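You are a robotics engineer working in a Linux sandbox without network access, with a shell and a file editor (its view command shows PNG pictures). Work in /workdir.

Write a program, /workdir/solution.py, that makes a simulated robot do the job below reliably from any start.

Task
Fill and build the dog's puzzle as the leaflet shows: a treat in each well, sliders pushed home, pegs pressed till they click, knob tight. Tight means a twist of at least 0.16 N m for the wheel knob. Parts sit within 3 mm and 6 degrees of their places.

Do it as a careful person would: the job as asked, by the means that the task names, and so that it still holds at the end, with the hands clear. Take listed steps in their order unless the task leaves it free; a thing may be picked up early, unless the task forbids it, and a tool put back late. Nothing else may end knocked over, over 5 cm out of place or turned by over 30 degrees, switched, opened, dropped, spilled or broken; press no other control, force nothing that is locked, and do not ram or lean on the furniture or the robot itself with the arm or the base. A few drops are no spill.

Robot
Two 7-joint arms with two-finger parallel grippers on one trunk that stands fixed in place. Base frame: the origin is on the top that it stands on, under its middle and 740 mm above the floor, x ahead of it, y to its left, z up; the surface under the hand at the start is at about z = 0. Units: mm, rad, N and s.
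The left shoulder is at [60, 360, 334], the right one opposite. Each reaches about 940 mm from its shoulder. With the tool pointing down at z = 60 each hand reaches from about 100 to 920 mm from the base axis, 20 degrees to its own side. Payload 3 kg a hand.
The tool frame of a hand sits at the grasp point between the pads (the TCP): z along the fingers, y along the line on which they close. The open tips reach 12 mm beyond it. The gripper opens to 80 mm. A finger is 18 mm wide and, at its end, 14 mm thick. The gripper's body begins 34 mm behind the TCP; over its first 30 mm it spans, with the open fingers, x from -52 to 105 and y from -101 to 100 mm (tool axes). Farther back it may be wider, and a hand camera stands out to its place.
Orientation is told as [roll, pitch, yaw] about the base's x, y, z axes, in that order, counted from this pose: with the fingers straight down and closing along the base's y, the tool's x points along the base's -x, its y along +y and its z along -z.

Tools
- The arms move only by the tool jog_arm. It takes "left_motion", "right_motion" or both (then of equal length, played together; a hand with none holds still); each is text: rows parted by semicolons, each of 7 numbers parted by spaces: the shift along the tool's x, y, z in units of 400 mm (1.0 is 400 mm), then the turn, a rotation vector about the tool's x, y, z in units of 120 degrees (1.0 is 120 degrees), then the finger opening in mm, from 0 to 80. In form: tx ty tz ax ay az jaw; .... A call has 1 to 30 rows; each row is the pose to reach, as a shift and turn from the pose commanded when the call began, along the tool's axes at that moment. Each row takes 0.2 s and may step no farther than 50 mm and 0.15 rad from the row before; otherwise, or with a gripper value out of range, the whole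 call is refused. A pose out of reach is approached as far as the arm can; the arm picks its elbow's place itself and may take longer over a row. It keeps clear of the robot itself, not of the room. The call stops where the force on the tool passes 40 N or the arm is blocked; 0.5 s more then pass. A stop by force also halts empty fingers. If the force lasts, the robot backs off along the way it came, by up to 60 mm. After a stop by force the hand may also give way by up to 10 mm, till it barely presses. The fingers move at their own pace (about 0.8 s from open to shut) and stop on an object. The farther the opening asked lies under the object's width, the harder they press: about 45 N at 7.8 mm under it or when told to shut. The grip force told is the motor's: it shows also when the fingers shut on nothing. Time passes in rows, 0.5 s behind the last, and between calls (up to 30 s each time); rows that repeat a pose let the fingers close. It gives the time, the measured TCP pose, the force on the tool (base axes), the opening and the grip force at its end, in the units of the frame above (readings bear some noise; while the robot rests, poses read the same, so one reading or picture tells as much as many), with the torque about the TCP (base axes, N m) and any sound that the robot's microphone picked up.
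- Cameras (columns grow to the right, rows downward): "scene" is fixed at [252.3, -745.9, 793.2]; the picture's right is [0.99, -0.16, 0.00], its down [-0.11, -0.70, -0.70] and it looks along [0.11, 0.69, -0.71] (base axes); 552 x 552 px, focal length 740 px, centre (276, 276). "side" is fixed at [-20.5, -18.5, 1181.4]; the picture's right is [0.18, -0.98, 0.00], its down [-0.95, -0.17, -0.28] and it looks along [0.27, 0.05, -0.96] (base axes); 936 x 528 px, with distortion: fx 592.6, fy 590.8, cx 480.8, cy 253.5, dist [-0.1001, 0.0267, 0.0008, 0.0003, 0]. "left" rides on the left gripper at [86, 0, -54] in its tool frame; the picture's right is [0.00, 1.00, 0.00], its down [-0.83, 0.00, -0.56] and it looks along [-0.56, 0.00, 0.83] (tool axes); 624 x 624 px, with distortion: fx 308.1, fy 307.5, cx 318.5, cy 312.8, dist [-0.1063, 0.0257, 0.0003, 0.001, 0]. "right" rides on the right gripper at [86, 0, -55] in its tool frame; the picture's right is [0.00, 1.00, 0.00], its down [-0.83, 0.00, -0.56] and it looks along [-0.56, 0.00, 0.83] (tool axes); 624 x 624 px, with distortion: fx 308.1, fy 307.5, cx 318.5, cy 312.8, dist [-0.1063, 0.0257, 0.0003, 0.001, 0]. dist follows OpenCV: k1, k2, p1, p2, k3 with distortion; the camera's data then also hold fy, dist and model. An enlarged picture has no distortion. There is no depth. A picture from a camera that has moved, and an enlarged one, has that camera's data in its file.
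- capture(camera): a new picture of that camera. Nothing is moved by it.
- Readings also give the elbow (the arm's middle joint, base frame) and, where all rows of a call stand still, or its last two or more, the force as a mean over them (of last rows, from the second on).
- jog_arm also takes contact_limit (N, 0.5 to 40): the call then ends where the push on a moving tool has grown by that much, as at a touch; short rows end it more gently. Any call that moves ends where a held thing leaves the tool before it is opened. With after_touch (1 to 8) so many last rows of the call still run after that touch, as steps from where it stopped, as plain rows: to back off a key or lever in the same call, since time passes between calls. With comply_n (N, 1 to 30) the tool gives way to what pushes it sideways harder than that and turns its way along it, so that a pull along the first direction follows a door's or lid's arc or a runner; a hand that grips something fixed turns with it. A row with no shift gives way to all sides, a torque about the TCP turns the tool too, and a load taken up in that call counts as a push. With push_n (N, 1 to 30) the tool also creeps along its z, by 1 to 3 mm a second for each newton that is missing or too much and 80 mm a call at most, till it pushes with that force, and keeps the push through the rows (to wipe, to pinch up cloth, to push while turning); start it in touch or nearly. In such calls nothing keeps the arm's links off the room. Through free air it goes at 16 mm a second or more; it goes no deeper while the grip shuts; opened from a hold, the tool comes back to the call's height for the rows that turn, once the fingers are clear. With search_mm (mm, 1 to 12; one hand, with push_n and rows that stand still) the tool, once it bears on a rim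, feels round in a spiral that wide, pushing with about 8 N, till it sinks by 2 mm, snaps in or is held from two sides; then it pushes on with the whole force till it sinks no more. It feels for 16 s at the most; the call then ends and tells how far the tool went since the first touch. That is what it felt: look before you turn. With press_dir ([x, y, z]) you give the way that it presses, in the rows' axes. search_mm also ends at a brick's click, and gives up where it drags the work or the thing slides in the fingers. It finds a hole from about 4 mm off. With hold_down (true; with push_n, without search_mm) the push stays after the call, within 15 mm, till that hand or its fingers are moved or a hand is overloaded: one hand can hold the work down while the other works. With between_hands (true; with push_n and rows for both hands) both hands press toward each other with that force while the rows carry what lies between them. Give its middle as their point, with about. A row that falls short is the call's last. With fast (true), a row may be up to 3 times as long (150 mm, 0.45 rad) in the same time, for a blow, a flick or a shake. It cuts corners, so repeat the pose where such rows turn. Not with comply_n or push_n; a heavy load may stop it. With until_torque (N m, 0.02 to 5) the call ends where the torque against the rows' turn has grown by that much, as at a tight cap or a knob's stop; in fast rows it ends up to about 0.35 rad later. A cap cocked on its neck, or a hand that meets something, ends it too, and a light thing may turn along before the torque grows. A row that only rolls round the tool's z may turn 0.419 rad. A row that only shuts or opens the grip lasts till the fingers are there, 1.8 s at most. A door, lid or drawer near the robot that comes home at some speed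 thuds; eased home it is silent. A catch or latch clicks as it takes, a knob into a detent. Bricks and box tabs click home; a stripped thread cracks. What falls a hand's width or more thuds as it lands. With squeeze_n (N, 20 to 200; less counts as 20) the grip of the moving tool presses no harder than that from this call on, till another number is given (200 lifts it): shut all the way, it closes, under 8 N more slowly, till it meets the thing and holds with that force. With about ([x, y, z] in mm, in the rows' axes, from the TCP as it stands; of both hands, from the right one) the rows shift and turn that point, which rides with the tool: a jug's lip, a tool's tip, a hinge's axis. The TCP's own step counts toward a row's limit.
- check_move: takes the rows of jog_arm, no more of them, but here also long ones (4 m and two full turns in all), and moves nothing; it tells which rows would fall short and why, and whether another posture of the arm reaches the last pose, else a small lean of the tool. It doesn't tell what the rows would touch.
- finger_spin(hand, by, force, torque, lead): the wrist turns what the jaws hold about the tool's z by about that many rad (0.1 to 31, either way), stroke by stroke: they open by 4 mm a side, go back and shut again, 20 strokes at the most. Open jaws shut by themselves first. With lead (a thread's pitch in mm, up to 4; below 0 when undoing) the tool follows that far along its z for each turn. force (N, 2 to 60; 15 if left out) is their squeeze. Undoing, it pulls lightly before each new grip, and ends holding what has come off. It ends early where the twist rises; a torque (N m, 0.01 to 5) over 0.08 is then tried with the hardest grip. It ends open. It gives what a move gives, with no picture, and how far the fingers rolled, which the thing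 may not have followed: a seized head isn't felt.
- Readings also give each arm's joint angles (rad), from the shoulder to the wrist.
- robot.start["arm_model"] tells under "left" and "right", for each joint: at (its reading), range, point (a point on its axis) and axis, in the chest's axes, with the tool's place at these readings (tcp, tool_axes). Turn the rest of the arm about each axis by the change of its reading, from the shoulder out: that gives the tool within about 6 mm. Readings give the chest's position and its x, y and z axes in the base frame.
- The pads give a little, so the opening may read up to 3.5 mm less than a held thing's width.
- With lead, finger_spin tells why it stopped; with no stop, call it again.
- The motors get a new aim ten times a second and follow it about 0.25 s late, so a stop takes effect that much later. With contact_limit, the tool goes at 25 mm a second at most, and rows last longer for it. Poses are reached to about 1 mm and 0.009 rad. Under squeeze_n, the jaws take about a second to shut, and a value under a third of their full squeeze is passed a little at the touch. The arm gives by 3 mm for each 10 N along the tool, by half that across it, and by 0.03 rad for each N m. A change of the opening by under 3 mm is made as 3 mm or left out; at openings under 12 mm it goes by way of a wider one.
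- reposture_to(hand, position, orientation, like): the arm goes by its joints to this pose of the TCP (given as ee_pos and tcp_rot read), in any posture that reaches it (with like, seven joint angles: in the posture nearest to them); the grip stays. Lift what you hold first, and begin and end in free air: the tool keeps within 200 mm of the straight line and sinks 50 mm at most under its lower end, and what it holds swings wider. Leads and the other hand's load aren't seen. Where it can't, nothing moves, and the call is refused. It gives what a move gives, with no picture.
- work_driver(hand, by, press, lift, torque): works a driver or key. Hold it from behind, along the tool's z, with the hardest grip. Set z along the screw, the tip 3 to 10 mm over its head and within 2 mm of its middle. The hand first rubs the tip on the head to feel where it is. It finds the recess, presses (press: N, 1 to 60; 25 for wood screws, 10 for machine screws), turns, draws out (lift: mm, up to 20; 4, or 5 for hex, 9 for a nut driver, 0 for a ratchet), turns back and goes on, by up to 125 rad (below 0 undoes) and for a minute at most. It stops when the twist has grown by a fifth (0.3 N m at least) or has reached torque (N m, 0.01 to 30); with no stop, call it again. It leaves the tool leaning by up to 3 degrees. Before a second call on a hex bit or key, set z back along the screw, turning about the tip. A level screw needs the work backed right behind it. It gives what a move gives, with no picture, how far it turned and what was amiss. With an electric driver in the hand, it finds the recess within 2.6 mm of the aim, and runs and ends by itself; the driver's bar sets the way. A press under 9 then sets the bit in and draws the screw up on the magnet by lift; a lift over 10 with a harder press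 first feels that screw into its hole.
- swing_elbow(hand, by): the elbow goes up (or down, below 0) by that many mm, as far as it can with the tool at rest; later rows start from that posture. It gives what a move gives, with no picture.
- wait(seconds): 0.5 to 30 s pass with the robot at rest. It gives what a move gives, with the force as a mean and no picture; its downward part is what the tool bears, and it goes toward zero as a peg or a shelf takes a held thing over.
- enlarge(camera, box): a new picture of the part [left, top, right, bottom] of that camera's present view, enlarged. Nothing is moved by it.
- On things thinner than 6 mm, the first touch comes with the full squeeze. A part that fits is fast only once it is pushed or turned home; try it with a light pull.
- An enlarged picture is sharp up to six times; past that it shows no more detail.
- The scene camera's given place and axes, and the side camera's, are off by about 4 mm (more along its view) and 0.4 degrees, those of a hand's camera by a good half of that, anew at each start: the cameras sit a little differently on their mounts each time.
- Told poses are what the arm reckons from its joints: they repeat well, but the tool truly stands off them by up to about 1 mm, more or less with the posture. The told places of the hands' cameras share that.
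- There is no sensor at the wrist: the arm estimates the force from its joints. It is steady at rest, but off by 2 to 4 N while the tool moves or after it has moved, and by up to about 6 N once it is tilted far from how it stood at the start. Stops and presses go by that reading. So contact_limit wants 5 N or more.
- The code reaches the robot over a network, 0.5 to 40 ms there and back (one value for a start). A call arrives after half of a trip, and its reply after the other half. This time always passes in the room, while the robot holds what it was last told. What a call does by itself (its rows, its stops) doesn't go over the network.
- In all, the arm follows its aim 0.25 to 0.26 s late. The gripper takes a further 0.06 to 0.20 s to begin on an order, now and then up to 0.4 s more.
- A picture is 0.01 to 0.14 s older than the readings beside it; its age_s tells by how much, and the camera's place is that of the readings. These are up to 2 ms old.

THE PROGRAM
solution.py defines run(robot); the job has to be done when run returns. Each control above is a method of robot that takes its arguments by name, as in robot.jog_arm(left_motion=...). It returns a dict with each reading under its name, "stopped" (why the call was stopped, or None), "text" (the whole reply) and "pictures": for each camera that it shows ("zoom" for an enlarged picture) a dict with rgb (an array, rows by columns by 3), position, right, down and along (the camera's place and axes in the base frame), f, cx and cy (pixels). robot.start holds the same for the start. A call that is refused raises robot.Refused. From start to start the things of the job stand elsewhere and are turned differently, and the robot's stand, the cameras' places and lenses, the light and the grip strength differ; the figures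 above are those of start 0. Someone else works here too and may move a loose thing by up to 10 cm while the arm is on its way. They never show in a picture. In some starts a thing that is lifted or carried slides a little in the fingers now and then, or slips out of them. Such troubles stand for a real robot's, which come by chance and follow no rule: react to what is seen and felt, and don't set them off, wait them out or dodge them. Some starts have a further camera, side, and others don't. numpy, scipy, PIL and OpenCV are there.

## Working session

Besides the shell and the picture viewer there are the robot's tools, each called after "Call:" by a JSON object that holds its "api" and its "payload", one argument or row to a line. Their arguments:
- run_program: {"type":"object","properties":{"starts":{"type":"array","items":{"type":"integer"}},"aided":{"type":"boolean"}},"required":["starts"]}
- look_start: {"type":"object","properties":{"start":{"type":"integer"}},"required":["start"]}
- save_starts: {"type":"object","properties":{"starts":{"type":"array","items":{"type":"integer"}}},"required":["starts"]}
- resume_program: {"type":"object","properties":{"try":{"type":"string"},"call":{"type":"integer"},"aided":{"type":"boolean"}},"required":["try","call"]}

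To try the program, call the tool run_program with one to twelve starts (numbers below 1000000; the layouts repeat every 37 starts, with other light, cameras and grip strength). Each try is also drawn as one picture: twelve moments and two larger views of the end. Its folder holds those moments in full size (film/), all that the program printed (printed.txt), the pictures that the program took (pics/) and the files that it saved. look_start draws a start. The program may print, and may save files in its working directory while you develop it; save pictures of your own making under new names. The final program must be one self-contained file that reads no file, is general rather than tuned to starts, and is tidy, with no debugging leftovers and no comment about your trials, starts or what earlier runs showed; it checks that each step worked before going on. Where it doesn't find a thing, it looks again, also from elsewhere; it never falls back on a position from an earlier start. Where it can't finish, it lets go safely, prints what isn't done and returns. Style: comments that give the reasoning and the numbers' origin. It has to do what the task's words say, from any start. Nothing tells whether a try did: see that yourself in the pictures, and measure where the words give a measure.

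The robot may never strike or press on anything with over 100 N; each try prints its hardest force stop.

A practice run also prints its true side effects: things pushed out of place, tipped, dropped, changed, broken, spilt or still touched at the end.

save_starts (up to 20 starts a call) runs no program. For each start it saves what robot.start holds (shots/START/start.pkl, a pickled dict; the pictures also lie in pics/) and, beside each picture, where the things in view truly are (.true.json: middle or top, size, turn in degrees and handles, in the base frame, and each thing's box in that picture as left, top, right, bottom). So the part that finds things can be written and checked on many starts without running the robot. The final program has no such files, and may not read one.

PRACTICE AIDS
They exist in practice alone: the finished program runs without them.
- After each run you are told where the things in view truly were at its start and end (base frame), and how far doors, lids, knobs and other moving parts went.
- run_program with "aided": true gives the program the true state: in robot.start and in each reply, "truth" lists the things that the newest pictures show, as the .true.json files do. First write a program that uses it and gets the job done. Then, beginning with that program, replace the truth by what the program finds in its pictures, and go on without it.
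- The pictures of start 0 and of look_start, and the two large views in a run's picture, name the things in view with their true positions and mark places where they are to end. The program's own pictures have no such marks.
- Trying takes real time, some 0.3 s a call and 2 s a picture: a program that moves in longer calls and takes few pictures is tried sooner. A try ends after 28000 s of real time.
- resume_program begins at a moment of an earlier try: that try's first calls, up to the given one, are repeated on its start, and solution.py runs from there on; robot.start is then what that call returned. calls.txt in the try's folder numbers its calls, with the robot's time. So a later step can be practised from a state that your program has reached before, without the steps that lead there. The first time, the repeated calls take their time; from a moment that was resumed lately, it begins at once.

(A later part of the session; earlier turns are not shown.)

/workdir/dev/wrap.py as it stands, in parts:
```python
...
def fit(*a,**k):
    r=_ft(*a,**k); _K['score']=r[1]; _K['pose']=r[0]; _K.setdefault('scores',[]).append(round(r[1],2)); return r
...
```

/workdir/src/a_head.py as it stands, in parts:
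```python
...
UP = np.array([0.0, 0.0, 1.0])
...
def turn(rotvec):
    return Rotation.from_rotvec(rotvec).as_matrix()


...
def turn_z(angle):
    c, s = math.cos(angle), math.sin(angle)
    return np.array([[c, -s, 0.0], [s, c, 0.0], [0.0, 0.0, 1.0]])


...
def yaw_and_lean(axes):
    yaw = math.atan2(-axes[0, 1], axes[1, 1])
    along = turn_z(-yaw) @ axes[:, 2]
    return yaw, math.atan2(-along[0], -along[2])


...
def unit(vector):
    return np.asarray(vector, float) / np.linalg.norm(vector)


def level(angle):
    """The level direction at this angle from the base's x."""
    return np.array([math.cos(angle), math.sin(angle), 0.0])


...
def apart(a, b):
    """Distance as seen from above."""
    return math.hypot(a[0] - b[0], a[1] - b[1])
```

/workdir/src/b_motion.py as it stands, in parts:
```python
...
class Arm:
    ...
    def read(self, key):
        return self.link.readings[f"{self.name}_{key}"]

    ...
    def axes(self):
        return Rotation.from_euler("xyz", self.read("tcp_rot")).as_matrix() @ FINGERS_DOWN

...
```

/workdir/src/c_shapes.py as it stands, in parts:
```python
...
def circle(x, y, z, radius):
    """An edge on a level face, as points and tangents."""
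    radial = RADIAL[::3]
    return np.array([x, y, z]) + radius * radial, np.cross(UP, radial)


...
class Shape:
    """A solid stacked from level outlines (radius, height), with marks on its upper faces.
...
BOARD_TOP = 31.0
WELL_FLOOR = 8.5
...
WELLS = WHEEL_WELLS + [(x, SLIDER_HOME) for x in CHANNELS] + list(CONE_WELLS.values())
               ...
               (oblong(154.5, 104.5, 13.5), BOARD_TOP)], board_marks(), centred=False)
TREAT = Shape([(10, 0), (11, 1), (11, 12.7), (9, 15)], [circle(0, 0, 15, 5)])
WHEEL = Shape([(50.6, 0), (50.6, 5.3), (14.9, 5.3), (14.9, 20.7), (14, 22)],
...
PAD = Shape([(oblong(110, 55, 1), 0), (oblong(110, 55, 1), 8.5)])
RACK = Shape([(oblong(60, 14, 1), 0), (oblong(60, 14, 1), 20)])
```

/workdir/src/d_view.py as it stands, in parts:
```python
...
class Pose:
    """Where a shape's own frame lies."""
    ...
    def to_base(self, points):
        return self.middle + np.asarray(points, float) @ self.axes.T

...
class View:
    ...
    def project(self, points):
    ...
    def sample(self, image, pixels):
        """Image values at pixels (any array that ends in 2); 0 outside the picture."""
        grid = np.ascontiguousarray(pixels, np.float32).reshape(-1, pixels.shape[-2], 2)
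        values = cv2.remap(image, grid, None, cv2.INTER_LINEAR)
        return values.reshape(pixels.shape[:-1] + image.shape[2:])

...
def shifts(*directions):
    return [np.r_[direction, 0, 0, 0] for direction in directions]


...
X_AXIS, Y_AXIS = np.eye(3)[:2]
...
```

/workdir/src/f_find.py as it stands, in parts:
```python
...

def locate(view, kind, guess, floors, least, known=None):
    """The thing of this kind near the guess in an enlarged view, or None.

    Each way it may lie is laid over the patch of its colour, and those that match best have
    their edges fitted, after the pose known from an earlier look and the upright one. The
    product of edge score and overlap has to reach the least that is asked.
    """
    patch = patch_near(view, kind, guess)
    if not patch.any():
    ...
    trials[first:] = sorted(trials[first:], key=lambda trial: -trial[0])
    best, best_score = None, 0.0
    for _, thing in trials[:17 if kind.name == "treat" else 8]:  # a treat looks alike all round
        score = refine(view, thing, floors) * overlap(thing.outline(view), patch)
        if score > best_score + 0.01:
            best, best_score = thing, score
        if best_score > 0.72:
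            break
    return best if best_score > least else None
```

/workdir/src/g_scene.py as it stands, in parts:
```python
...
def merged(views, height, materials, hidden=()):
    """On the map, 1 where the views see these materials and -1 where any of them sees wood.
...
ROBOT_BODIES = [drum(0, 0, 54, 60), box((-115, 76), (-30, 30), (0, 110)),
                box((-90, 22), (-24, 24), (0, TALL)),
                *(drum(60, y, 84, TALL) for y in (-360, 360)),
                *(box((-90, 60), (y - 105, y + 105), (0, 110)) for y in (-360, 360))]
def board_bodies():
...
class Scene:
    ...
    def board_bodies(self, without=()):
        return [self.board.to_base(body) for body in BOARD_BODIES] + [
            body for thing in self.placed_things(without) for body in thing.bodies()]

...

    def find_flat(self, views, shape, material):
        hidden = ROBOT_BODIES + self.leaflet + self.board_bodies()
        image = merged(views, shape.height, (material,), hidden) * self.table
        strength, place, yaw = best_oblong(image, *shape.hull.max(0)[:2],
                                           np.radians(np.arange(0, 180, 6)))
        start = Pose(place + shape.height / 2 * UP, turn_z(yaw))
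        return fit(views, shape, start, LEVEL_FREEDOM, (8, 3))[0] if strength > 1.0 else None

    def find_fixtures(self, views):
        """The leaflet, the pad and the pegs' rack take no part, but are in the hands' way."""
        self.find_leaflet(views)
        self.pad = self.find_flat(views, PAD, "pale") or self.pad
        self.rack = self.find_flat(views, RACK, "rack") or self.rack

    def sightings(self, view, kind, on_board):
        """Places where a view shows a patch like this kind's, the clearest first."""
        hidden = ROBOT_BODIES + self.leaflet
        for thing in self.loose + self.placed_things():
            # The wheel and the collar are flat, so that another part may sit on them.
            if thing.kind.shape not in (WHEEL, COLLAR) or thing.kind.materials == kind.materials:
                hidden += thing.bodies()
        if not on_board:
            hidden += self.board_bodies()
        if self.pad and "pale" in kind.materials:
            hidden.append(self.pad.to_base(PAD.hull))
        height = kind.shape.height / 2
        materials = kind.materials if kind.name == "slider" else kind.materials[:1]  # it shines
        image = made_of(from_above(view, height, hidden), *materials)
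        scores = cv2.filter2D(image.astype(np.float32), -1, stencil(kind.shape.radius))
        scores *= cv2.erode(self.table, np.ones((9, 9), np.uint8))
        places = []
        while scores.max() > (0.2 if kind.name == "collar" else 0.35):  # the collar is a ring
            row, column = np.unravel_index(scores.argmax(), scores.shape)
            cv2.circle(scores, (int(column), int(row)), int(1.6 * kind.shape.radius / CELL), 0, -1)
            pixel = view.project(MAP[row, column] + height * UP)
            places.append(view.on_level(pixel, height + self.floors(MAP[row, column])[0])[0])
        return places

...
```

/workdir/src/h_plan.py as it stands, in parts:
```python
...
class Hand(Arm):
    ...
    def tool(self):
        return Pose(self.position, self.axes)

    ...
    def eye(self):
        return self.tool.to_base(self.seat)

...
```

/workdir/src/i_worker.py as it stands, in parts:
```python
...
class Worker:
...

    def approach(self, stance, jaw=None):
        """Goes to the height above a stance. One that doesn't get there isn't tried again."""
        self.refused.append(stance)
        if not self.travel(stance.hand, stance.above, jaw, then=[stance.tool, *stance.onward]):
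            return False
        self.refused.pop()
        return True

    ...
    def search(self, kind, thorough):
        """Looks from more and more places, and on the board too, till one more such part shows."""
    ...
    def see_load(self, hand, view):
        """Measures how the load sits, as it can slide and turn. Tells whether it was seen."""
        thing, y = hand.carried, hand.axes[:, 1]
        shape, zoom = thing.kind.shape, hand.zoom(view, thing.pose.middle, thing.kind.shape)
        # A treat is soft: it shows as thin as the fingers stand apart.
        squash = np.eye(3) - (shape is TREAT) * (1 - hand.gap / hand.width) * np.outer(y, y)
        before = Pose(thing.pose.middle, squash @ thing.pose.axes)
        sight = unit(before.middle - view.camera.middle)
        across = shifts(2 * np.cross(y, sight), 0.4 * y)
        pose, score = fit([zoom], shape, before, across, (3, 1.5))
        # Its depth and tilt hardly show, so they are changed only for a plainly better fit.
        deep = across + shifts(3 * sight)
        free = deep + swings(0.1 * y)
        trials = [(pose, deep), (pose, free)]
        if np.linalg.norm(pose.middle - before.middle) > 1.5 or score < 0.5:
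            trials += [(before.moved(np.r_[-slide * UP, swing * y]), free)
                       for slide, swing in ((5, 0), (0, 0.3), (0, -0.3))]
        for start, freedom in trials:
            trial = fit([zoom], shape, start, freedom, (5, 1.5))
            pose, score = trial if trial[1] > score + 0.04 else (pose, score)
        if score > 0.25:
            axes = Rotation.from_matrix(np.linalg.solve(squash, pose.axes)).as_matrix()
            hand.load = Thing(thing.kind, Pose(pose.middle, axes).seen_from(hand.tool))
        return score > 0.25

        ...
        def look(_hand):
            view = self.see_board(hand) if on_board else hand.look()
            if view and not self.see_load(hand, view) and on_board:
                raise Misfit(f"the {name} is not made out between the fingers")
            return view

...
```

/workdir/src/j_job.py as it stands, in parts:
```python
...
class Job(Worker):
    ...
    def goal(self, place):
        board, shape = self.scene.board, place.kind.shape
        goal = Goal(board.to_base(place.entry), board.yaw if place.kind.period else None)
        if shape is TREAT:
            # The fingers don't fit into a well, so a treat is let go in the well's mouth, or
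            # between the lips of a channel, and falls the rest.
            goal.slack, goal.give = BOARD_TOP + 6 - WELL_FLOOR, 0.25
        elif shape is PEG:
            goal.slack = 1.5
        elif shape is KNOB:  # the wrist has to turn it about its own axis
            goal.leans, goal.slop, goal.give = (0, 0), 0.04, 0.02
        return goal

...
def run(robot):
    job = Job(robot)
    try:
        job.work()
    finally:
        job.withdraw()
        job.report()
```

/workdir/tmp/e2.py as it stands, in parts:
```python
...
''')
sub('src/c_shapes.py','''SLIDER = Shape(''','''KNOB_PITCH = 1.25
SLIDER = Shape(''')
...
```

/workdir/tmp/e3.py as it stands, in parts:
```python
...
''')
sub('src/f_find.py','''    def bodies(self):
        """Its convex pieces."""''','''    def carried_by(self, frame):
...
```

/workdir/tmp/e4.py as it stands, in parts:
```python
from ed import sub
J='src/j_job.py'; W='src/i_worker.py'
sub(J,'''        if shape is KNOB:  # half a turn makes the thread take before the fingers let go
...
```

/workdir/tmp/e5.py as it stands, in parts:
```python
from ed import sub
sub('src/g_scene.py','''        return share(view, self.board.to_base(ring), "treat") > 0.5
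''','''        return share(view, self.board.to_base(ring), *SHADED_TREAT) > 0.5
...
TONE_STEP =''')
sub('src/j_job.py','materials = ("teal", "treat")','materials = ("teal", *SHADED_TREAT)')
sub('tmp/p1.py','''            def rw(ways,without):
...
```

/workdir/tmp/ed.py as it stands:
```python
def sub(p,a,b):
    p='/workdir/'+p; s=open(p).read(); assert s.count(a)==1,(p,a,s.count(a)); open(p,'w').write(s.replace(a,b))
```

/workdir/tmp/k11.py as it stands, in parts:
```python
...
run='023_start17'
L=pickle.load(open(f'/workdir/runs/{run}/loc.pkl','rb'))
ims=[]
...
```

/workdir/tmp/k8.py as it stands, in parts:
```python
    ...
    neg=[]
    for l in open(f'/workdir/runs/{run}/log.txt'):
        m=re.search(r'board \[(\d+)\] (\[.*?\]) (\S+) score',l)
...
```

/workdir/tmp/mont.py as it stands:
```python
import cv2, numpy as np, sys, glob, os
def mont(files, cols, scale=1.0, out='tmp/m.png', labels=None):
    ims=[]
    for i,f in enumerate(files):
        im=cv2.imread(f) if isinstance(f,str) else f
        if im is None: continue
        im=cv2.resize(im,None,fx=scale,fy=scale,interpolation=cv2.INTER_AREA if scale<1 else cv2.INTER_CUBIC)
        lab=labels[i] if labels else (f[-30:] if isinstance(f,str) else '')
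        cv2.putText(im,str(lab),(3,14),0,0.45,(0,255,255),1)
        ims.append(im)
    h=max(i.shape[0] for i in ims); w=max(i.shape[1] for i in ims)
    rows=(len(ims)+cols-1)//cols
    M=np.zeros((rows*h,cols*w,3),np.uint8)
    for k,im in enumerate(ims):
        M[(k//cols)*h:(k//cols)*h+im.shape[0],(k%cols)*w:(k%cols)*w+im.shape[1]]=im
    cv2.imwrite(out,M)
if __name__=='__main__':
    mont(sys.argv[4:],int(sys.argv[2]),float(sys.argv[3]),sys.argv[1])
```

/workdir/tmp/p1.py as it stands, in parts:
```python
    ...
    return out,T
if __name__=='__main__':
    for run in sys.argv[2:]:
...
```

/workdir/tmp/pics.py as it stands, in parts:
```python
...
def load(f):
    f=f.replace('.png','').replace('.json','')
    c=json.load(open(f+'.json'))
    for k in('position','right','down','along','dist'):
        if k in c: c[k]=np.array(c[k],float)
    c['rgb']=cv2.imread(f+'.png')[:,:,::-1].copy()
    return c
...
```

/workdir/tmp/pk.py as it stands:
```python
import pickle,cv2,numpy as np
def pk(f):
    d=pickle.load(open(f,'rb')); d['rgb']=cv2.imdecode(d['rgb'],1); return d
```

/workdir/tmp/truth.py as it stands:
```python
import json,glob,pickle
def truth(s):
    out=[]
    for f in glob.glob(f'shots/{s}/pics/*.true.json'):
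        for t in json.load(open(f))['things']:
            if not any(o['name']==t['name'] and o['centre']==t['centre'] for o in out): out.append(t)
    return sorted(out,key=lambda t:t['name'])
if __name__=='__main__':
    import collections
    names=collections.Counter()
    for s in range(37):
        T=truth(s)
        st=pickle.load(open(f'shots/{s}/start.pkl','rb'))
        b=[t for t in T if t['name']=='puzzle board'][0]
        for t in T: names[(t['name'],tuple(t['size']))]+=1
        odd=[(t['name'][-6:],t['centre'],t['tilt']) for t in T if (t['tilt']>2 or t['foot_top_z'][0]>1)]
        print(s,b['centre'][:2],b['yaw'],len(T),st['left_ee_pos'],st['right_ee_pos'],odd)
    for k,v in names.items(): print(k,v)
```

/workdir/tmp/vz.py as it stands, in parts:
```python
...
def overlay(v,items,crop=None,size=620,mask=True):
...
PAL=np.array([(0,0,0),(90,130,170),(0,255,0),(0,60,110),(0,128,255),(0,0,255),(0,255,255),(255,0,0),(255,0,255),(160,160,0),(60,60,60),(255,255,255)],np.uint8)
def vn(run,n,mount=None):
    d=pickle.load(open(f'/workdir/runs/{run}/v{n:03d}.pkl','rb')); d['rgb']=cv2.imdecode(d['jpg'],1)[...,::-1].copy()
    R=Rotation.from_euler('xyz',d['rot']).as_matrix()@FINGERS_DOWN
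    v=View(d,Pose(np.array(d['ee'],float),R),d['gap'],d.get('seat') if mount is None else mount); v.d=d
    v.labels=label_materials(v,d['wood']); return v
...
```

```bash
cd /workdir/tmp; cat > k12.py <<'E'
from vz import *
import re
SPOT=Shape([(9,14.9),(9,15)],[circle(0,0,15,5)])
class Spot:
    def edges(s,eye): return circle(0,0,0,5)
def offs(run,show=False):
    txt=open(f'/workdir/runs/{run}/log.txt').read().split('\n'); ims=[]
    for i,l in enumerate(txt):
        m=re.search(r'inspect v(\d+) treat (\d) -> \[.*\[\(\[(.*?)\]',l)
        if not m: continue
        b=[x for x in txt[:i] if '   board' in x][-1]; mb=re.search(r'\] \[(.*?), (.*?)\] (\S+) score',b)
        B=Pose(np.array([float(mb[1]),float(mb[2]),0]),turn_z(math.radians(float(mb[3]))))
        v=vn(run,int(m[1])); w=np.array([*WELLS[int(m[2])-1],23.5])
        p,sc=fit([v],Spot(),Pose(B.to_base(w),np.eye(3)),shifts(2*X_AXIS,2*Y_AXIS),(5,2))
        ap=[x for x in txt[:i] if ' approach' in x]
        j=[k for k in range(i) if '  lower' in txt[k]][-1]
        ap=[x for x in txt[:j] if ' approach' in x][-1]; ma=re.search(r'approach (\w+) \[.*, (.*?)\] yaw (\S+) lean (\S+)',ap)
        lo=re.search(r'err \[(.*?)\]',txt[j])[1]
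        off=p.middle-B.to_base(w); yaw=math.radians(float(ma[3])); loc=turn_z(-yaw)@off; e=turn_z(-yaw)@np.array(eval(lo))
        tr=np.array(eval(m[3]))-w
        ld=[x for x in txt[:j] if '   load' in x][-1]; ml=re.search(r'load v\d+ (\[.*?\]) change (\[.*?\]) (\[.*?\])',ld)
        print(run[4:],m[2],ma[1],'z',ma[2],'lean',ma[4],'| off(yaw frame)',loc[:2].round(1),'|%.1f|'%np.hypot(*off[:2]),'sc %.2f'%sc,'lower err',e[:2].round(1),'board fr',(B.axes.T@off)[:2].round(1),'truth',tr[:2].round(1),ml[1],ml[2])
for r in sys.argv[1:]: offs(r)
E
python k12.py 023_start17 023_start24 023_start32 023_start0
```

```text
start17 1 left z 46.8 lean -0 | off(yaw frame) [-0.8 -1. ] |1.2| sc 0.80 lower err [ 1.1 -0.7] board fr [ 0.9 -0.8] truth [0.7 0.5] [0.1, -0.0, 9.7] [0.2, -0.0, 0.2]
start17 2 left z 45.0 lean -0 | off(yaw frame) [-0.4  0.5] |0.6| sc 0.84 lower err [0.4 0.1] board fr [ 0.4 -0.5] truth [-0.5  0.7] [0.4, 0.0, 9.4] [0.0, 0.0, 0.1]
start17 3 left z 51.9 lean 15 | off(yaw frame) [-0.9  0.5] |1.1| sc 0.83 lower err [-0.3  0.4] board fr [ 0.2 -1.1] truth [-0.1  0.3] [-1.0, 0.1, 11.3] [0.1, 0.1, 0.1]
start17 4 right z 56.7 lean 55 | off(yaw frame) [-2.1 -0.1] |2.1| sc 0.90 lower err [-0.6 -0.5] board fr [ 1.  -1.8] truth [ 0.5 -0.7] [-7.4, 0.1, 10.4] [1.6, 0.1, -1.2]
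start17 5 right z 57.1 lean 55 | off(yaw frame) [0.4 0. ] |0.4| sc 0.88 lower err [0.3 0.3] board fr [-0.3 -0.3] truth [-1.2 -0.9] [-6.7, -0.0, 10.4] [1.3, -0.0, -1.0]
start17 6 left z 47.0 lean 50 | off(yaw frame) [ 0.2 -0.7] |0.7| sc 0.82 lower err [-0.1 -0.8] board fr [ 0.5 -0.5] truth [1.4 1.9] [-5.8, -0.0, 11.7] [0.4, -0.0, 0.5]
start17 7 left z 47.1 lean 47 | off(yaw frame) [ 1.7 -0.3] |1.7| sc 0.87 lower err [-0.2  0. ] board fr [-1.6  0.4] truth [-2.1  0.6] [-5.1, -0.1, 11.7] [-0.1, -0.1, -0.2]
start17 8 left z 47.6 lean -34 | off(yaw frame) [1.  4.7] |4.8| sc 0.55 lower err [-0.4 -0.2] board fr [-1.2  4.6] truth [-3.2  0. ] [-2.6, 0.0, 16.8] [-2.5, 0.0, 1.9]
start24 1 right z 45.0 lean -0 | off(yaw frame) [-0.1  0. ] |0.1| sc 0.83 lower err [0.5 0.3] board fr [-0.  -0.1] truth [-0.  -0.2] [0.7, -0.0, 10.4] [0.3, -0.0, 0.4]
start24 2 right z 45.0 lean -0 | off(yaw frame) [-1.  -0.6] |1.1| sc 0.82 lower err [-0.3 -0.3] board fr [-0.2 -1.1] truth [ 0.1 -0.8] [0.5, 0.0, 9.5] [0.1, 0.0, 0.1]
start24 3 right z 45.0 lean -0 | off(yaw frame) [-1.3 -1. ] |1.7| sc 0.86 lower err [ 0.  -0.2] board fr [-1.3 -1.1] truth [-0.5 -0.9] [0.1, 0.1, 10.0] [0.1, 0.1, 0.2]
start24 4 right z 56.1 lean 13 | off(yaw frame) [-5.  1.] |5.1| sc 0.66 lower err [-0.5 -0.4] board fr [-4.7 -1.9] truth [4.2 1.8] [-1.0, -0.0, 11.6] [-0.2, 0.1, -0.2]
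start24 5 left z 55.4 lean -7 | off(yaw frame) [-2.1 -0.7] |2.2| sc 0.83 lower err [ 1.1 -0.6] board fr [-2.1  0.9] truth [-1.1 -0.2] [-2.2, -0.0, 13.5] [-2.6, -0.0, 1.6]
start24 6 left z 44.4 lean -0 | off(yaw frame) [-0.9  0.2] |0.9| sc 0.92 lower err [0.  0.4] board fr [-0.9  0.2] truth [-0.4 -0.1] [0.0, 0.1, 8.5] [-0.1, 0.1, -0.2]
start24 7 left z 46.1 lean 13 | off(yaw frame) [-0.5  0.1] |0.5| sc 0.94 lower err [-0.1  0.1] board fr [-0.3  0.4] truth [ 0.6 -0.2] [-2.1, 0.1, 12.0] [0.2, 0.1, 0.2]
start24 8 right z 47.3 lean 30 | off(yaw frame) [ 0.4 -0.3] |0.5| sc 0.85 lower err [ 0.  -0.2] board fr [ 0.2 -0.5] truth [ 0.7 -0.9] [-2.9, -0.1, 12.0] [1.9, -0.1, 0.1]
start32 1 right z 46.8 lean -0 | off(yaw frame) [-0.5 -1.5] |1.5| sc 0.87 lower err [-1.3 -1.3] board fr [ 1.4 -0.7] truth [ 1.1 -0.4] [-0.2, 0.1, 9.8] [0.1, 0.1, 0.2]
start32 2 right z 45.0 lean -0 | off(yaw frame) [-1.  -0.7] |1.2| sc 0.87 lower err [-0.6 -0.8] board fr [-0.1 -1.2] truth [ 0.1 -1. ] [0.7, 0.0, 9.6] [0.1, 0.0, 0.1]
start32 3 right z 45.0 lean -0 | off(yaw frame) [-0.8  0.2] |0.8| sc 0.82 lower err [0.4 0.4] board fr [-0.8  0.1] truth [0.5 0.6] [-0.0, 0.1, 9.7] [-0.0, 0.1, -0.0]
start32 4 right z 57.0 lean 50 | off(yaw frame) [-0.2 -0.7] |0.7| sc 0.92 lower err [0.4 0.3] board fr [-0.1 -0.7] truth [0.4 0.1] [-6.2, 0.0, 12.2] [1.5, 0.0, -0.7]
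start32 5 right z 57.0 lean 50 | off(yaw frame) [ 1.7 -1.3] |2.1| sc 0.90 lower err [-0.6 -0.2] board fr [ 1.  -1.8] truth [ 2.1 -1.4] [-6.4, -0.0, 11.9] [1.7, -0.0, -0.8]
start32 6 left z 44.4 lean -0 | off(yaw frame) [-1.2  0.3] |1.2| sc 0.94 lower err [-0.9  0.4] board fr [1.2 0.2] truth [0.8 0.4] [-0.0, 0.0, 9.5] [-0.0, 0.0, -0.1]
start32 7 left z 46.3 lean -15 | off(yaw frame) [-0.7 -0.7] |1.0| sc 0.90 lower err [-0.2 -0.1] board fr [-1.   0.1] truth [-1.4  0.1] [0.9, 0.2, 12.1] [0.1, 0.2, 0.1]
start32 8 left z 47.0 lean 50 | off(yaw frame) [2.2 0.1] |2.2| sc 0.92 lower err [0.  0.1] board fr [-1.7 -1.3] truth [-1.  -1.7] [-5.3, 0.2, 11.8] [0.5, 0.2, 0.6]
```

```bash
cd /workdir/tmp; cat > k13.py <<'E'
from vz import *
import re
def loads(run,kind='treat'):
    txt=open(f'/workdir/runs/{run}/log.txt').read().split('\n'); cur=None; out=[]
    for i,l in enumerate(txt):
        m=re.search(r'  grip (.*) gap',l)
        if m: cur=m[1]; first=True
        m=re.search(r'load v(\d+) (\[.*?\]) change (\[.*?\]) (\[.*?\]) score (\[.*?\]) base (\[.*?\]) yaw (\S+) tilt (\S+) dir (\S+) (.*)',l)
        if m and cur==kind and first:
            first=False
            v=vn(run,int(m[1])); mid=np.array(eval(m[2]))-eval(m[3]); d=math.radians(float(m[9]))
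            ax=turn(math.radians(float(m[8]))*np.cross(UP,level(d)))
            ax=v.tool.axes@turn(-np.radians(eval(m[4])))@v.tool.axes.T@ax
            out.append((run,int(m[1]),v,Pose(v.tool.to_base(mid),ax),m[3],m[5],eval(m[10])))
    return out
if __name__=='__main__':
    ims=[]
    for run,ns in (('023_start24',(44,51)),('023_start17',(49,98)),('023_start32',(48,))):
        Ls=loads(run)
        for r,n,v,p,ch,sc,tr in Ls:
            if n in ns or (run=='023_start32' and n==Ls[1][1]):
                y=v.tool.axes[:,1]; sq=np.eye(3)-(1-v.gap/22)*np.outer(y,y)
                im=overlay(v,[(TREAT,Pose(p.middle,sq@p.axes))],1.5,520,False); cv2.putText(im,f'{n} {ch}',(5,20),0,0.7,(255,255,255),2); ims.append(im)
    mont(ims,3,1,'o.png')
E
python k13.py
```

```text
(no output)
```

View /workdir/tmp/o.png

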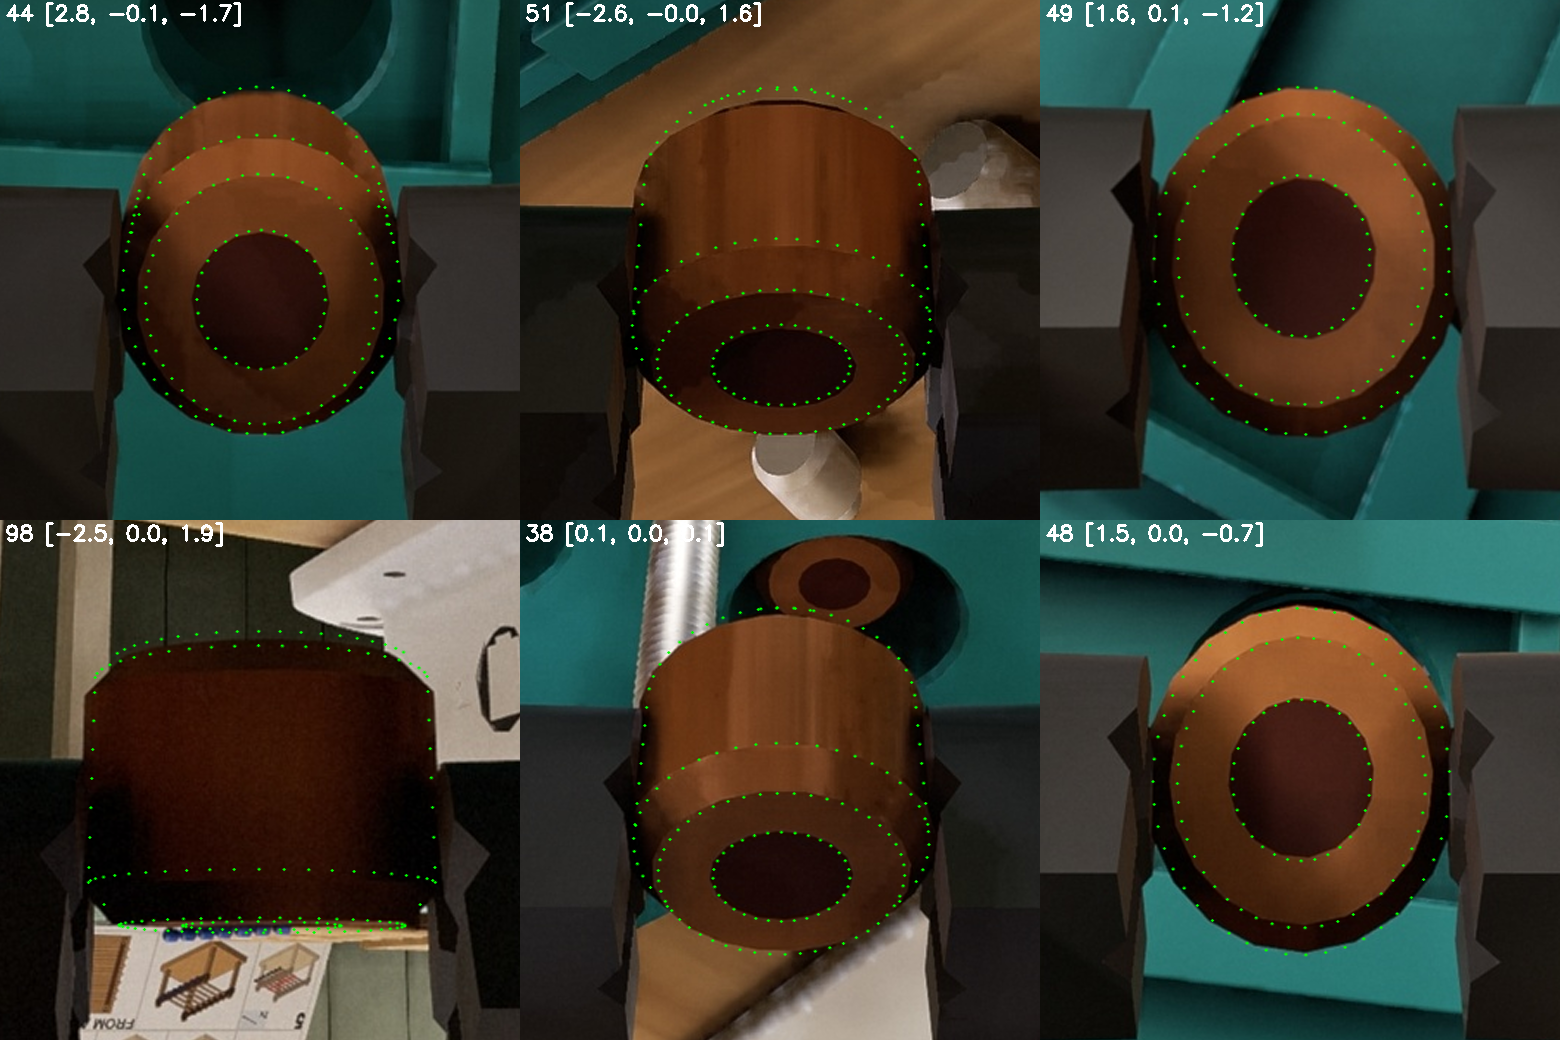

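```bash
cd /workdir/tmp; cat > k14.py <<'E'
from k13 import *
Ls=[x for r in('023_start17','023_start24','023_start32') for x in loads(r)]
def test(ch=2.2,top=9,add=0.5,bulge=0.0,R=11,H=15,spot=5,verbose=False):
    T=Shape([(top,0),(R,ch),(R,H-ch),(top,H)],[circle(0,0,H,spot)]); res=[]
    for r,n,v,p,c,sc,tr in Ls:
        y=v.tool.axes[:,1]; k=1-(v.gap+add)/22; sq=np.eye(3)*(1+bulge*k)-(k+bulge*k)*np.outer(y,y)
        b=Pose(p.middle,sq@p.axes); sight=unit(b.middle-v.camera.middle); across=shifts(2*np.cross(y,sight),0.4*y)
        p1,s1=fit([v],T,b,across,(3,1.5)); p2,s2=fit([v],T,p1,across+shifts(3*sight),(5,1.5))
        res.append((s1,s2,(p2.middle-b.middle)@sight))
        if verbose: print(r,n,'%.2f %.2f depth %.1f'%res[-1],'lean %.0f'%math.degrees(yaw_and_lean(v.tool.axes)[1]))
    a=np.array(res); print(dict(ch=ch,top=top,add=add,bulge=bulge,R=R,spot=spot),'s1 %.3f s2 %.3f depth mean %.2f sd %.2f'%(a[:,0].mean(),a[:,1].mean(),a[:,2].mean(),a[:,2].std()))
if __name__=='__main__':
    for kw in [dict(),dict(add=0),dict(add=1.0),dict(add=0.7),dict(ch=2.0),dict(ch=2.5),dict(top=8.8),dict(top=9.2),dict(R=10.9),dict(spot=4.9),dict(bulge=0.1)]: test(**kw)
E
time python k14.py
```

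```text
{'ch': 2.2, 'top': 9, 'add': 0.5, 'bulge': 0.0, 'R': 11, 'spot': 5} s1 0.882 s2 0.902 depth mean -0.69 sd 0.67
{'ch': 2.2, 'top': 9, 'add': 0, 'bulge': 0.0, 'R': 11, 'spot': 5} s1 0.826 s2 0.875 depth mean -1.38 sd 0.66
{'ch': 2.2, 'top': 9, 'add': 1.0, 'bulge': 0.0, 'R': 11, 'spot': 5} s1 0.900 s2 0.908 depth mean -0.01 sd 0.65
{'ch': 2.2, 'top': 9, 'add': 0.7, 'bulge': 0.0, 'R': 11, 'spot': 5} s1 0.894 s2 0.907 depth mean -0.42 sd 0.66
{'ch': 2.0, 'top': 9, 'add': 0.5, 'bulge': 0.0, 'R': 11, 'spot': 5} s1 0.898 s2 0.914 depth mean -0.47 sd 0.66
{'ch': 2.5, 'top': 9, 'add': 0.5, 'bulge': 0.0, 'R': 11, 'spot': 5} s1 0.839 s2 0.863 depth mean -0.98 sd 0.77
{'ch': 2.2, 'top': 8.8, 'add': 0.5, 'bulge': 0.0, 'R': 11, 'spot': 5} s1 0.828 s2 0.880 depth mean -1.38 sd 0.72
{'ch': 2.2, 'top': 9.2, 'add': 0.5, 'bulge': 0.0, 'R': 11, 'spot': 5} s1 0.870 s2 0.875 depth mean 0.06 sd 0.57
{'ch': 2.2, 'top': 9, 'add': 0.5, 'bulge': 0.0, 'R': 10.9, 'spot': 5} s1 0.865 s2 0.898 depth mean -1.05 sd 0.69
{'ch': 2.2, 'top': 9, 'add': 0.5, 'bulge': 0.0, 'R': 11, 'spot': 4.9} s1 0.875 s2 0.903 depth mean -0.87 sd 0.70
{'ch': 2.2, 'top': 9, 'add': 0.5, 'bulge': 0.1, 'R': 11, 'spot': 5} s1 0.885 s2 0.897 depth mean -0.20 sd 0.66
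real	0m12.602s
user	0m12.477s
sys	0m0.312s
```

```bash
cd /workdir/tmp; python - <<'E'
from k14 import *
for kw in [dict(ch=2,add=0.7),dict(ch=2,add=1.0),dict(ch=1.8,add=0.8),dict(ch=2,add=0.8,H=14.8)]: test(**kw)
test(ch=2,add=0.8,verbose=True)
E
```

```text
{'ch': 2, 'top': 9, 'add': 0.7, 'bulge': 0.0, 'R': 11, 'spot': 5} s1 0.911 s2 0.919 depth mean -0.20 sd 0.62
{'ch': 2, 'top': 9, 'add': 1.0, 'bulge': 0.0, 'R': 11, 'spot': 5} s1 0.914 s2 0.922 depth mean 0.18 sd 0.57
{'ch': 1.8, 'top': 9, 'add': 0.8, 'bulge': 0.0, 'R': 11, 'spot': 5} s1 0.905 s2 0.914 depth mean 0.18 sd 0.59
{'ch': 2, 'top': 9, 'add': 0.8, 'bulge': 0.0, 'R': 11, 'spot': 5} s1 0.899 s2 0.913 depth mean -0.48 sd 0.63
023_start17 29 0.90 0.91 depth 0.3 lean -0
023_start17 35 0.95 0.95 depth 0.2 lean -0
023_start17 40 0.91 0.91 depth 0.0 lean 15
023_start17 49 0.92 0.93 depth -0.6 lean 55
023_start17 54 0.90 0.92 depth -0.6 lean 55
023_start17 62 0.93 0.94 depth -0.4 lean 55
023_start17 70 0.92 0.92 depth -0.2 lean 55
023_start17 75 0.89 0.91 depth 1.1 lean 50
023_start17 80 0.94 0.94 depth 0.2 lean 50
023_start17 98 0.84 0.85 depth 1.0 lean -33
023_start24 29 0.94 0.95 depth -0.6 lean 0
023_start24 34 0.91 0.93 depth -0.8 lean 0
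023_start24 39 0.92 0.94 depth -0.8 lean -0
023_start24 44 0.89 0.90 depth -0.3 lean 30
023_start24 51 0.94 0.95 depth -0.3 lean -7
023_start24 56 0.92 0.92 depth -0.4 lean -0
023_start24 61 0.91 0.91 depth 0.3 lean 13
023_start24 66 0.88 0.88 depth -0.4 lean 30
023_start32 32 0.88 0.92 depth 1.3 lean 0
023_start32 38 0.92 0.93 depth -0.3 lean 0
023_start32 43 0.92 0.93 depth -0.6 lean -0
023_start32 48 0.90 0.91 depth 0.1 lean 50
023_start32 53 0.91 0.91 depth 0.1 lean 50
023_start32 58 0.97 0.97 depth -0.3 lean 0
023_start32 63 0.90 0.92 depth -0.8 lean -15
023_start32 68 0.93 0.93 depth 0.4 lean 50
{'ch': 2, 'top': 9, 'add': 0.8, 'bulge': 0.0, 'R': 11, 'spot': 5} s1 0.913 s2 0.921 depth mean -0.09 sd 0.56
```

```bash
cd /workdir/tmp; grep -n 'locate' ../runs/023_start0/log.txt | head -30 | cut -c1-200; cat > k15.py <<'E'
from vz import *
run='023_start0'
L=pickle.load(open(f'/workdir/runs/{run}/loc.pkl','rb'))
ims=[]
for n,k,g,fl,kn,res in L:
    if k=='treat' and apart(g,(480,-200))<90 and len(ims)<8:
        v=vn(run,n); im=overlay(v,[(TREAT,Pose(*res))] if res else [],None,380,False); cv2.putText(im,f'{n}',(5,20),0,0.7,(255,255,255),2)
        ims+=[im,cv2.resize(PAL[v.labels],(380,380))]
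mont(ims,4,1,'o.png')
E
python k15.py
```

```text
5:[  12.5]    locate v4 wheel [783.0, 180.0, 11.0] -> None 0.2s
6:[  12.5]    locate v5 wheel [633.0, 144.0, 11.0] -> None 0.2s
7:[  12.5]    locate v6 wheel [762.0, -93.0, 11.0] -> None 0.3s
8:[  12.5]    locate v7 slider [534.0, -66.0, 13.5] -> [538.5, -66.8, 13.5] yaw 10.9 tilt 0 dir 0 0.66 0.92 [([537.0, -69.0, 14.0], -169.0, 0)] 0.3s
9:[  12.5]    locate v8 slider [378.0, -189.0, 13.5] -> [380.6, -191.6, 13.5] yaw 77.6 tilt 0 dir 0 0.67 0.96 [([378.0, -194.0, 14.0], 78.0, 0)] 0.2s
10:[  12.5]    locate v9 red cone [552.0, -324.0, 20.5] -> [556.4, -329.6, 20.5] yaw 0.0 tilt 0 dir 0 0.7 0.96 [([555.0, -332.0, 21.0], 95.0, 0)] 0.2s
11:[  12.5]    locate v10 yellow cone [534.0, -201.0, 20.5] -> [540.2, -204.4, 20.5] yaw 0.0 tilt 0 dir 0 0.66 0.96 [([538.0, -207.0, 21.0], 9.0, 0)] 0.4s
12:[  12.5]    locate v11 blue cone [297.0, -312.0, 20.5] -> [298.7, -316.7, 20.5] yaw 0.0 tilt 0 dir 0 0.71 0.8 [([296.0, -319.0, 21.0], 71.0, 0)] 0.3s
13:[  12.5]    locate v12 knob [600.0, 399.0, 9.5] -> [597.2, 396.6, 9.5] yaw 0.0 tilt 0 dir 0 0.77 0.92 [] 0.3s
14:[  12.5]    locate v13 treat [213.0, 102.0, 7.5] -> [215.5, 102.7, 7.5] yaw 0.0 tilt 0 dir 0 0.79 0.95 [([214.0, 102.0, 8.0], 12.0, 0)] 0.2s
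15:[  12.5]    locate v14 treat [234.0, 54.0, 7.5] -> [235.9, 54.6, 7.5] yaw 0.0 tilt 0 dir 0 0.83 0.9 [([234.0, 54.0, 8.0], 79.0, 0)] 0.2s
16:[  12.5]    locate v15 treat [138.0, 264.0, 7.5] -> [139.7, 261.9, 7.5] yaw 0.0 tilt 0 dir 0 0.79 0.87 [([138.0, 262.0, 8.0], -97.0, 0)] 0.4s
17:[  12.5]    locate v16 treat [183.0, 345.0, 7.5] -> [184.9, 343.6, 7.5] yaw 0.0 tilt 0 dir 0 0.78 0.86 [([184.0, 343.0, 8.0], -36.0, 0)] 0.4s
18:[  12.5]    locate v17 peg [201.0, -87.0, 16.0] -> [203.3, -83.3, 9.0] yaw -47.4 tilt 90 dir -137 0.79 0.89 [] 0.3s
19:[  12.5]    locate v18 peg [345.0, -249.0, 16.0] -> [352.5, -256.9, 9.0] yaw -136.6 tilt 90 dir 133 0.83 0.84 [] 0.3s
20:[  12.5]    locate v19 collar [669.0, -57.0, 4.5] -> None 0.0s
21:[  12.5]    locate v20 collar [783.0, 183.0, 4.5] -> None 0.2s
22:[  25.2]    locate v22 wheel [657.0, -75.0, 11.0] -> None 0.2s
23:[  25.2]    locate v23 wheel [804.0, 54.0, 11.0] -> None 0.2s
24:[  25.2]    locate v24 wheel [696.0, 147.1, 11.0] -> None 0.4s
25:[  25.2]    locate v25 treat [570.0, 72.0, 7.5] -> [570.5, 73.1, 7.5] yaw 0.0 tilt 0 dir 0 0.79 0.95 [([570.0, 72.0, 8.0], 163.0, 0)] 0.2s
26:[  25.2]    locate v26 collar [663.0, 81.0, 4.5] -> None 0.3s
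27:[  25.2]    locate v27 collar [651.0, -21.0, 4.5] -> None 0.0s
28:[  29.3]    locate v29 treat [482.9, -225.7, 27.5] -> None 0.4s
29:[  29.3]    locate v30 treat [477.0, -291.0, 7.5] -> None 0.5s
30:[  29.3]    locate v31 treat [482.9, -262.9, 27.5] -> None 0.5s
31:[  29.3]    locate v32 treat [468.6, -231.5, 27.5] -> None 0.6s
32:[  29.3]    locate v33 treat [480.0, -202.9, 27.5] -> None 0.5s
33:[  37.0]    locate v35 wheel [480.0, 261.1, 11.0] -> [479.9, 259.8, 11.0] yaw -85.3 tilt 0 dir 0 0.52 0.97 [([479.0, 261.0, 11.0], -86.0, 0)] 0.2s
34:[  37.0]    locate v36 treat [564.0, 261.1, 7.5] -> [565.7, 261.0, 7.5] yaw 0.0 tilt 0 dir 0 0.8 0.95 [([565.0, 263.0, 8.0], 44.0, 0)] 0.1s
```

View /workdir/tmp/o.png

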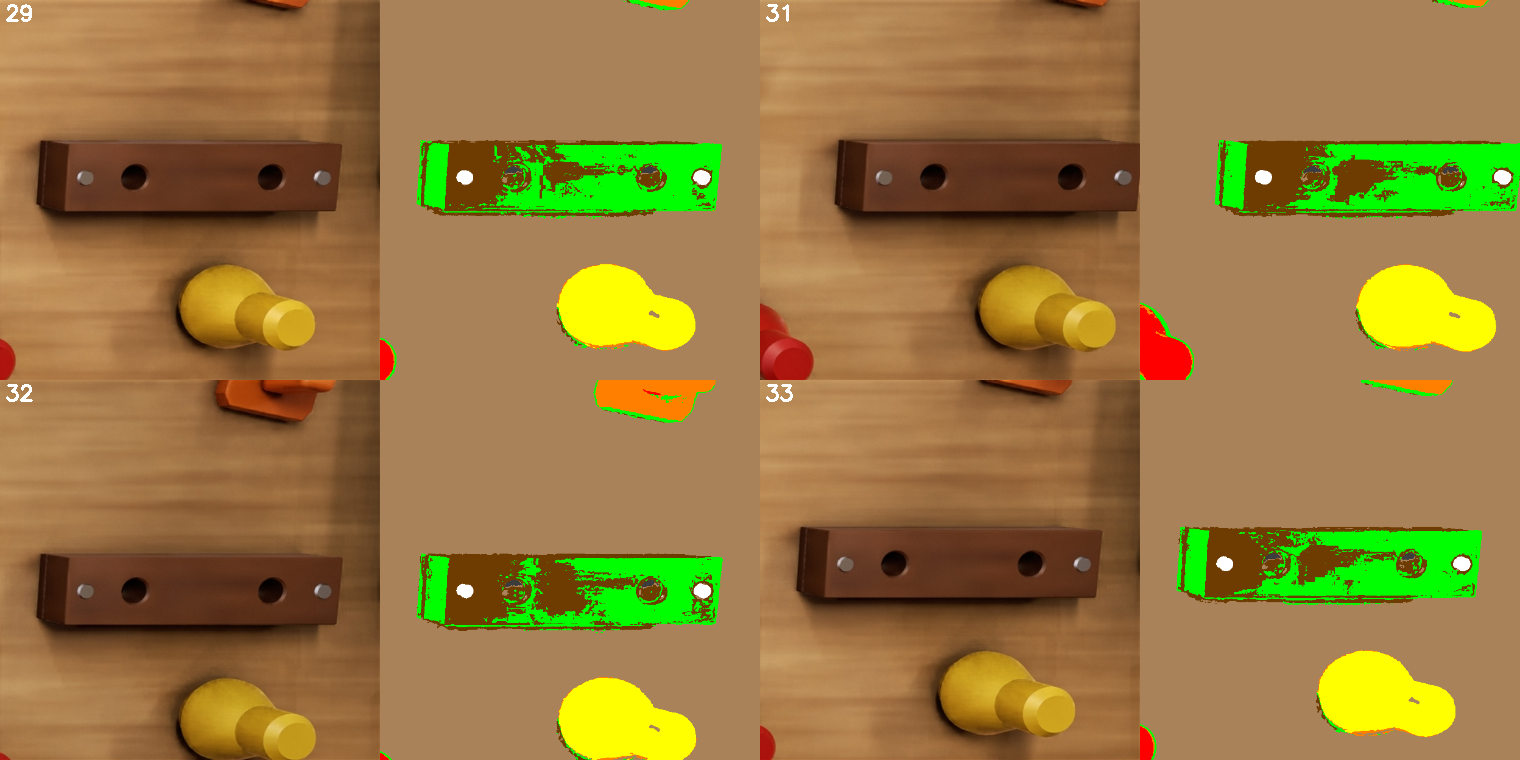

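```bash
cd /workdir/tmp; python - <<'E'
from ed import sub
sub('src/c_shapes.py','TREAT = Shape([(10, 0), (11, 1), (11, 12.7), (9, 15)]','TREAT = Shape([(9, 0), (11, 2), (11, 13), (9, 15)]')
sub('src/i_worker.py','''        # A treat is soft: it shows as thin as the fingers stand apart.
        squash = np.eye(3) - (shape is TREAT) * (1 - hand.gap / hand.width) * np.outer(y, y)
''','''        # A treat is soft: it shows as thin as the pads stand apart, which give by 0.8 mm.
        thinner = max(0, 1 - (hand.gap + 0.8) / hand.width) if shape is TREAT else 0
        squash = np.eye(3) - thinner * np.outer(y, y)
''')
sub('src/j_job.py','''            goal.slack, goal.give = BOARD_TOP + 6 - WELL_FLOOR, 0.25
''','''            # between the lips of a channel, and falls the rest. It lands in the middle only
            # if it is level then, and if the camera has had its top in sight.
            goal.slack, goal.give, goal.leans = BOARD_TOP + 8 - WELL_FLOOR, 0.12, (-0.3, 1.1)
''')
sub('src/j_job.py','''            # between the lips of a channel, and falls the rest.
''','')
sub('src/g_scene.py','''    def find_flat(self, views, shape, material):
        hidden = ROBOT_BODIES + self.leaflet + self.board_bodies()
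        image = merged(views, shape.height, (material,), hidden) * self.table''','''    def find_flat(self, views, shape, *materials):
        hidden = ROBOT_BODIES + self.leaflet + self.board_bodies()
        image = merged(views, shape.height, materials, hidden) * self.table''')
sub('src/g_scene.py','self.find_flat(views, RACK, "rack")','self.find_flat(views, RACK, "rack", "treat")')
sub('src/g_scene.py','''        if self.pad and "pale" in kind.materials:
            hidden.append(self.pad.to_base(PAD.hull))
''','''        for pose, shape, material in ((self.pad, PAD, "pale"), (self.rack, RACK, "treat")):
            if pose and kind.materials[0] == material:  # it would pass for this kind
                hidden.append(pose.to_base(shape.hull + 2 * np.sign(shape.hull)))
''')
sub('src/f_find.py','''def locate(view, kind, guess, floors, least, known=None):''','''def spot_up(view, pose, known):
    """A treat's pose with its z towards the dark spot, by which alone its two ends differ.

    Seen edge-on, it keeps the direction known from an earlier look.
    """
    facing = unit(view.camera.middle - pose.middle) @ pose.axes[:, 2]
    agrees = not known or known.axes[:, 2] @ pose.axes[:, 2] > 0
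    if abs(facing) > 0.25:
        rings = [circle(0, 0, math.copysign(TREAT.height / 2, facing), r)[0] for r in (2.5, 7)]
        middle, rim = np.median(view.sample(view.tones, view.project(pose.to_base(rings))), 1)[:, 0]
        agrees = (rim - middle > 0.15) == (facing > 0)  # the spot is darker by 0.4 to 0.9
    return pose if agrees else Pose(pose.middle, pose.axes * [1, -1, -1])


def locate(view, kind, guess, floors, least, known=None):''')
sub('src/f_find.py','''    return best if best_score > least else None
''','''    if best and kind.shape is TREAT:
        best.pose = spot_up(view, best.pose, known)
    return best if best_score > least else None
''')
E
sed -n '/def goal/,/return goal/p' ../src/j_job.py
cat > k16.py <<'E'
from vz import *
import re
res=[]
for run in sorted(os.listdir('/workdir/runs')):
    f=f'/workdir/runs/{run}/loc.pkl'
    if not os.path.exists(f) or run[:3]<'018': continue
    for n,k,g,fl,kn,r in pickle.load(open(f,'rb')):
        if k=='treat' and r:
            try: v=vn(run,n)
            except Exception: continue
            p=Pose(*r); facing=unit(v.camera.middle-p.middle)@p.axes[:,2]
            if abs(facing)<0.25: continue
            rings=[circle(0,0,math.copysign(7.5,facing),q)[0] for q in (2.5,7)]
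            m,rim=np.median(v.sample(v.tones,v.project(p.to_base(rings))),1)[:,0]
            res.append((rim-m,facing,run,n,math.degrees(p.tilt)))
res.sort()
print(len(res)); print(np.percentile([r[0] for r in res],[5,25,50,75,100]))
for r in res[:22]: print('%.2f facing %.2f %s v%d tilt %.0f'%r)
E
python k16.py
```

```text
    def goal(self, place):
        board, shape = self.scene.board, place.kind.shape
        goal = Goal(board.to_base(place.entry), board.yaw if place.kind.period else None)
        if shape is TREAT:
            # The fingers don't fit into a well, so a treat is let go in the well's mouth, or
            # between the lips of a channel, and falls the rest. It lands in the middle only
            # if it is level then, and if the camera has had its top in sight.
            goal.slack, goal.give, goal.leans = BOARD_TOP + 8 - WELL_FLOOR, 0.12, (-0.3, 1.1)
        elif shape is PEG:
            goal.slack = 1.5
        elif shape is KNOB:  # the wrist has to turn it about its own axis
            goal.leans, goal.slop, goal.give = (0, 0), 0.04, 0.02
        return goal
197
[-0.27153816  0.37362504  0.70895958  0.78099775  0.95092201]
-0.83 facing 0.75 018_start17 v16 tilt 0
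-0.66 facing 0.81 018_start0 v38 tilt 0
-0.58 facing 0.86 019_start2 v18 tilt 0
-0.56 facing 0.83 019_start2 v21 tilt 0
-0.53 facing 0.87 019_start2 v19 tilt 0
-0.50 facing 0.91 019_start2 v16 tilt 0
-0.41 facing 0.87 019_start17 v50 tilt 0
-0.39 facing -0.82 019_start0 v92 tilt 112
-0.32 facing 0.92 018_start9 v28 tilt 0
-0.31 facing -0.71 019_start0 v90 tilt 103
-0.26 facing 0.83 019_start17 v117 tilt 0
-0.26 facing 0.84 019_start17 v109 tilt 0
-0.25 facing 0.85 018_start0 v41 tilt 0
-0.16 facing -0.46 018_start17 v30 tilt 87
-0.09 facing 0.95 019_start17 v48 tilt 0
-0.08 facing -0.78 018_start20 v23 tilt 163
-0.05 facing 0.86 018_start17 v27 tilt 0
-0.03 facing 0.76 019_start17 v19 tilt 0
-0.02 facing -0.46 019_start17 v20 tilt 104
-0.01 facing 0.51 019_start17 v18 tilt 42
-0.01 facing 0.83 018_start17 v28 tilt 0
0.00 facing 0.30 023_start24 v17 tilt 28
```

```bash
cd /workdir/tmp; sed -i "s/run\[:3\]<'018'/run[:3]<'023'/" k16.py; cat >> k16.py <<'E'
ims=[]
for c,fa,run,n,t in res[:8]:
    r=[x for x in pickle.load(open(f'/workdir/runs/{run}/loc.pkl','rb')) if x[0]==n][0][5]
    im=overlay(vn(run,n),[(TREAT,Pose(*r))],1.8,380,False); cv2.putText(im,f'{run[4:]} {n} {c:.2f}',(5,20),0,0.7,(255,255,255),2); ims.append(im)
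mont(ims,4,1,'o.png')
E
python k16.py | head -12
```

```text
78
[0.66081461 0.71782792 0.78178132 0.8189429  0.95092201]
0.00 facing 0.30 023_start24 v17 tilt 28
0.00 facing 0.69 023_start32 v17 tilt 0
0.64 facing 0.82 023_start32 v30 tilt 0
0.65 facing 0.83 023_start32 v56 tilt 0
0.66 facing 0.88 023_start32 v27 tilt 0
0.68 facing 0.88 023_start32 v14 tilt 0
0.68 facing 0.81 023_start0 v61 tilt 0
0.69 facing 0.81 023_start0 v67 tilt 0
0.69 facing 0.81 023_start0 v63 tilt 0
0.69 facing 0.92 023_start17 v38 tilt 0
```

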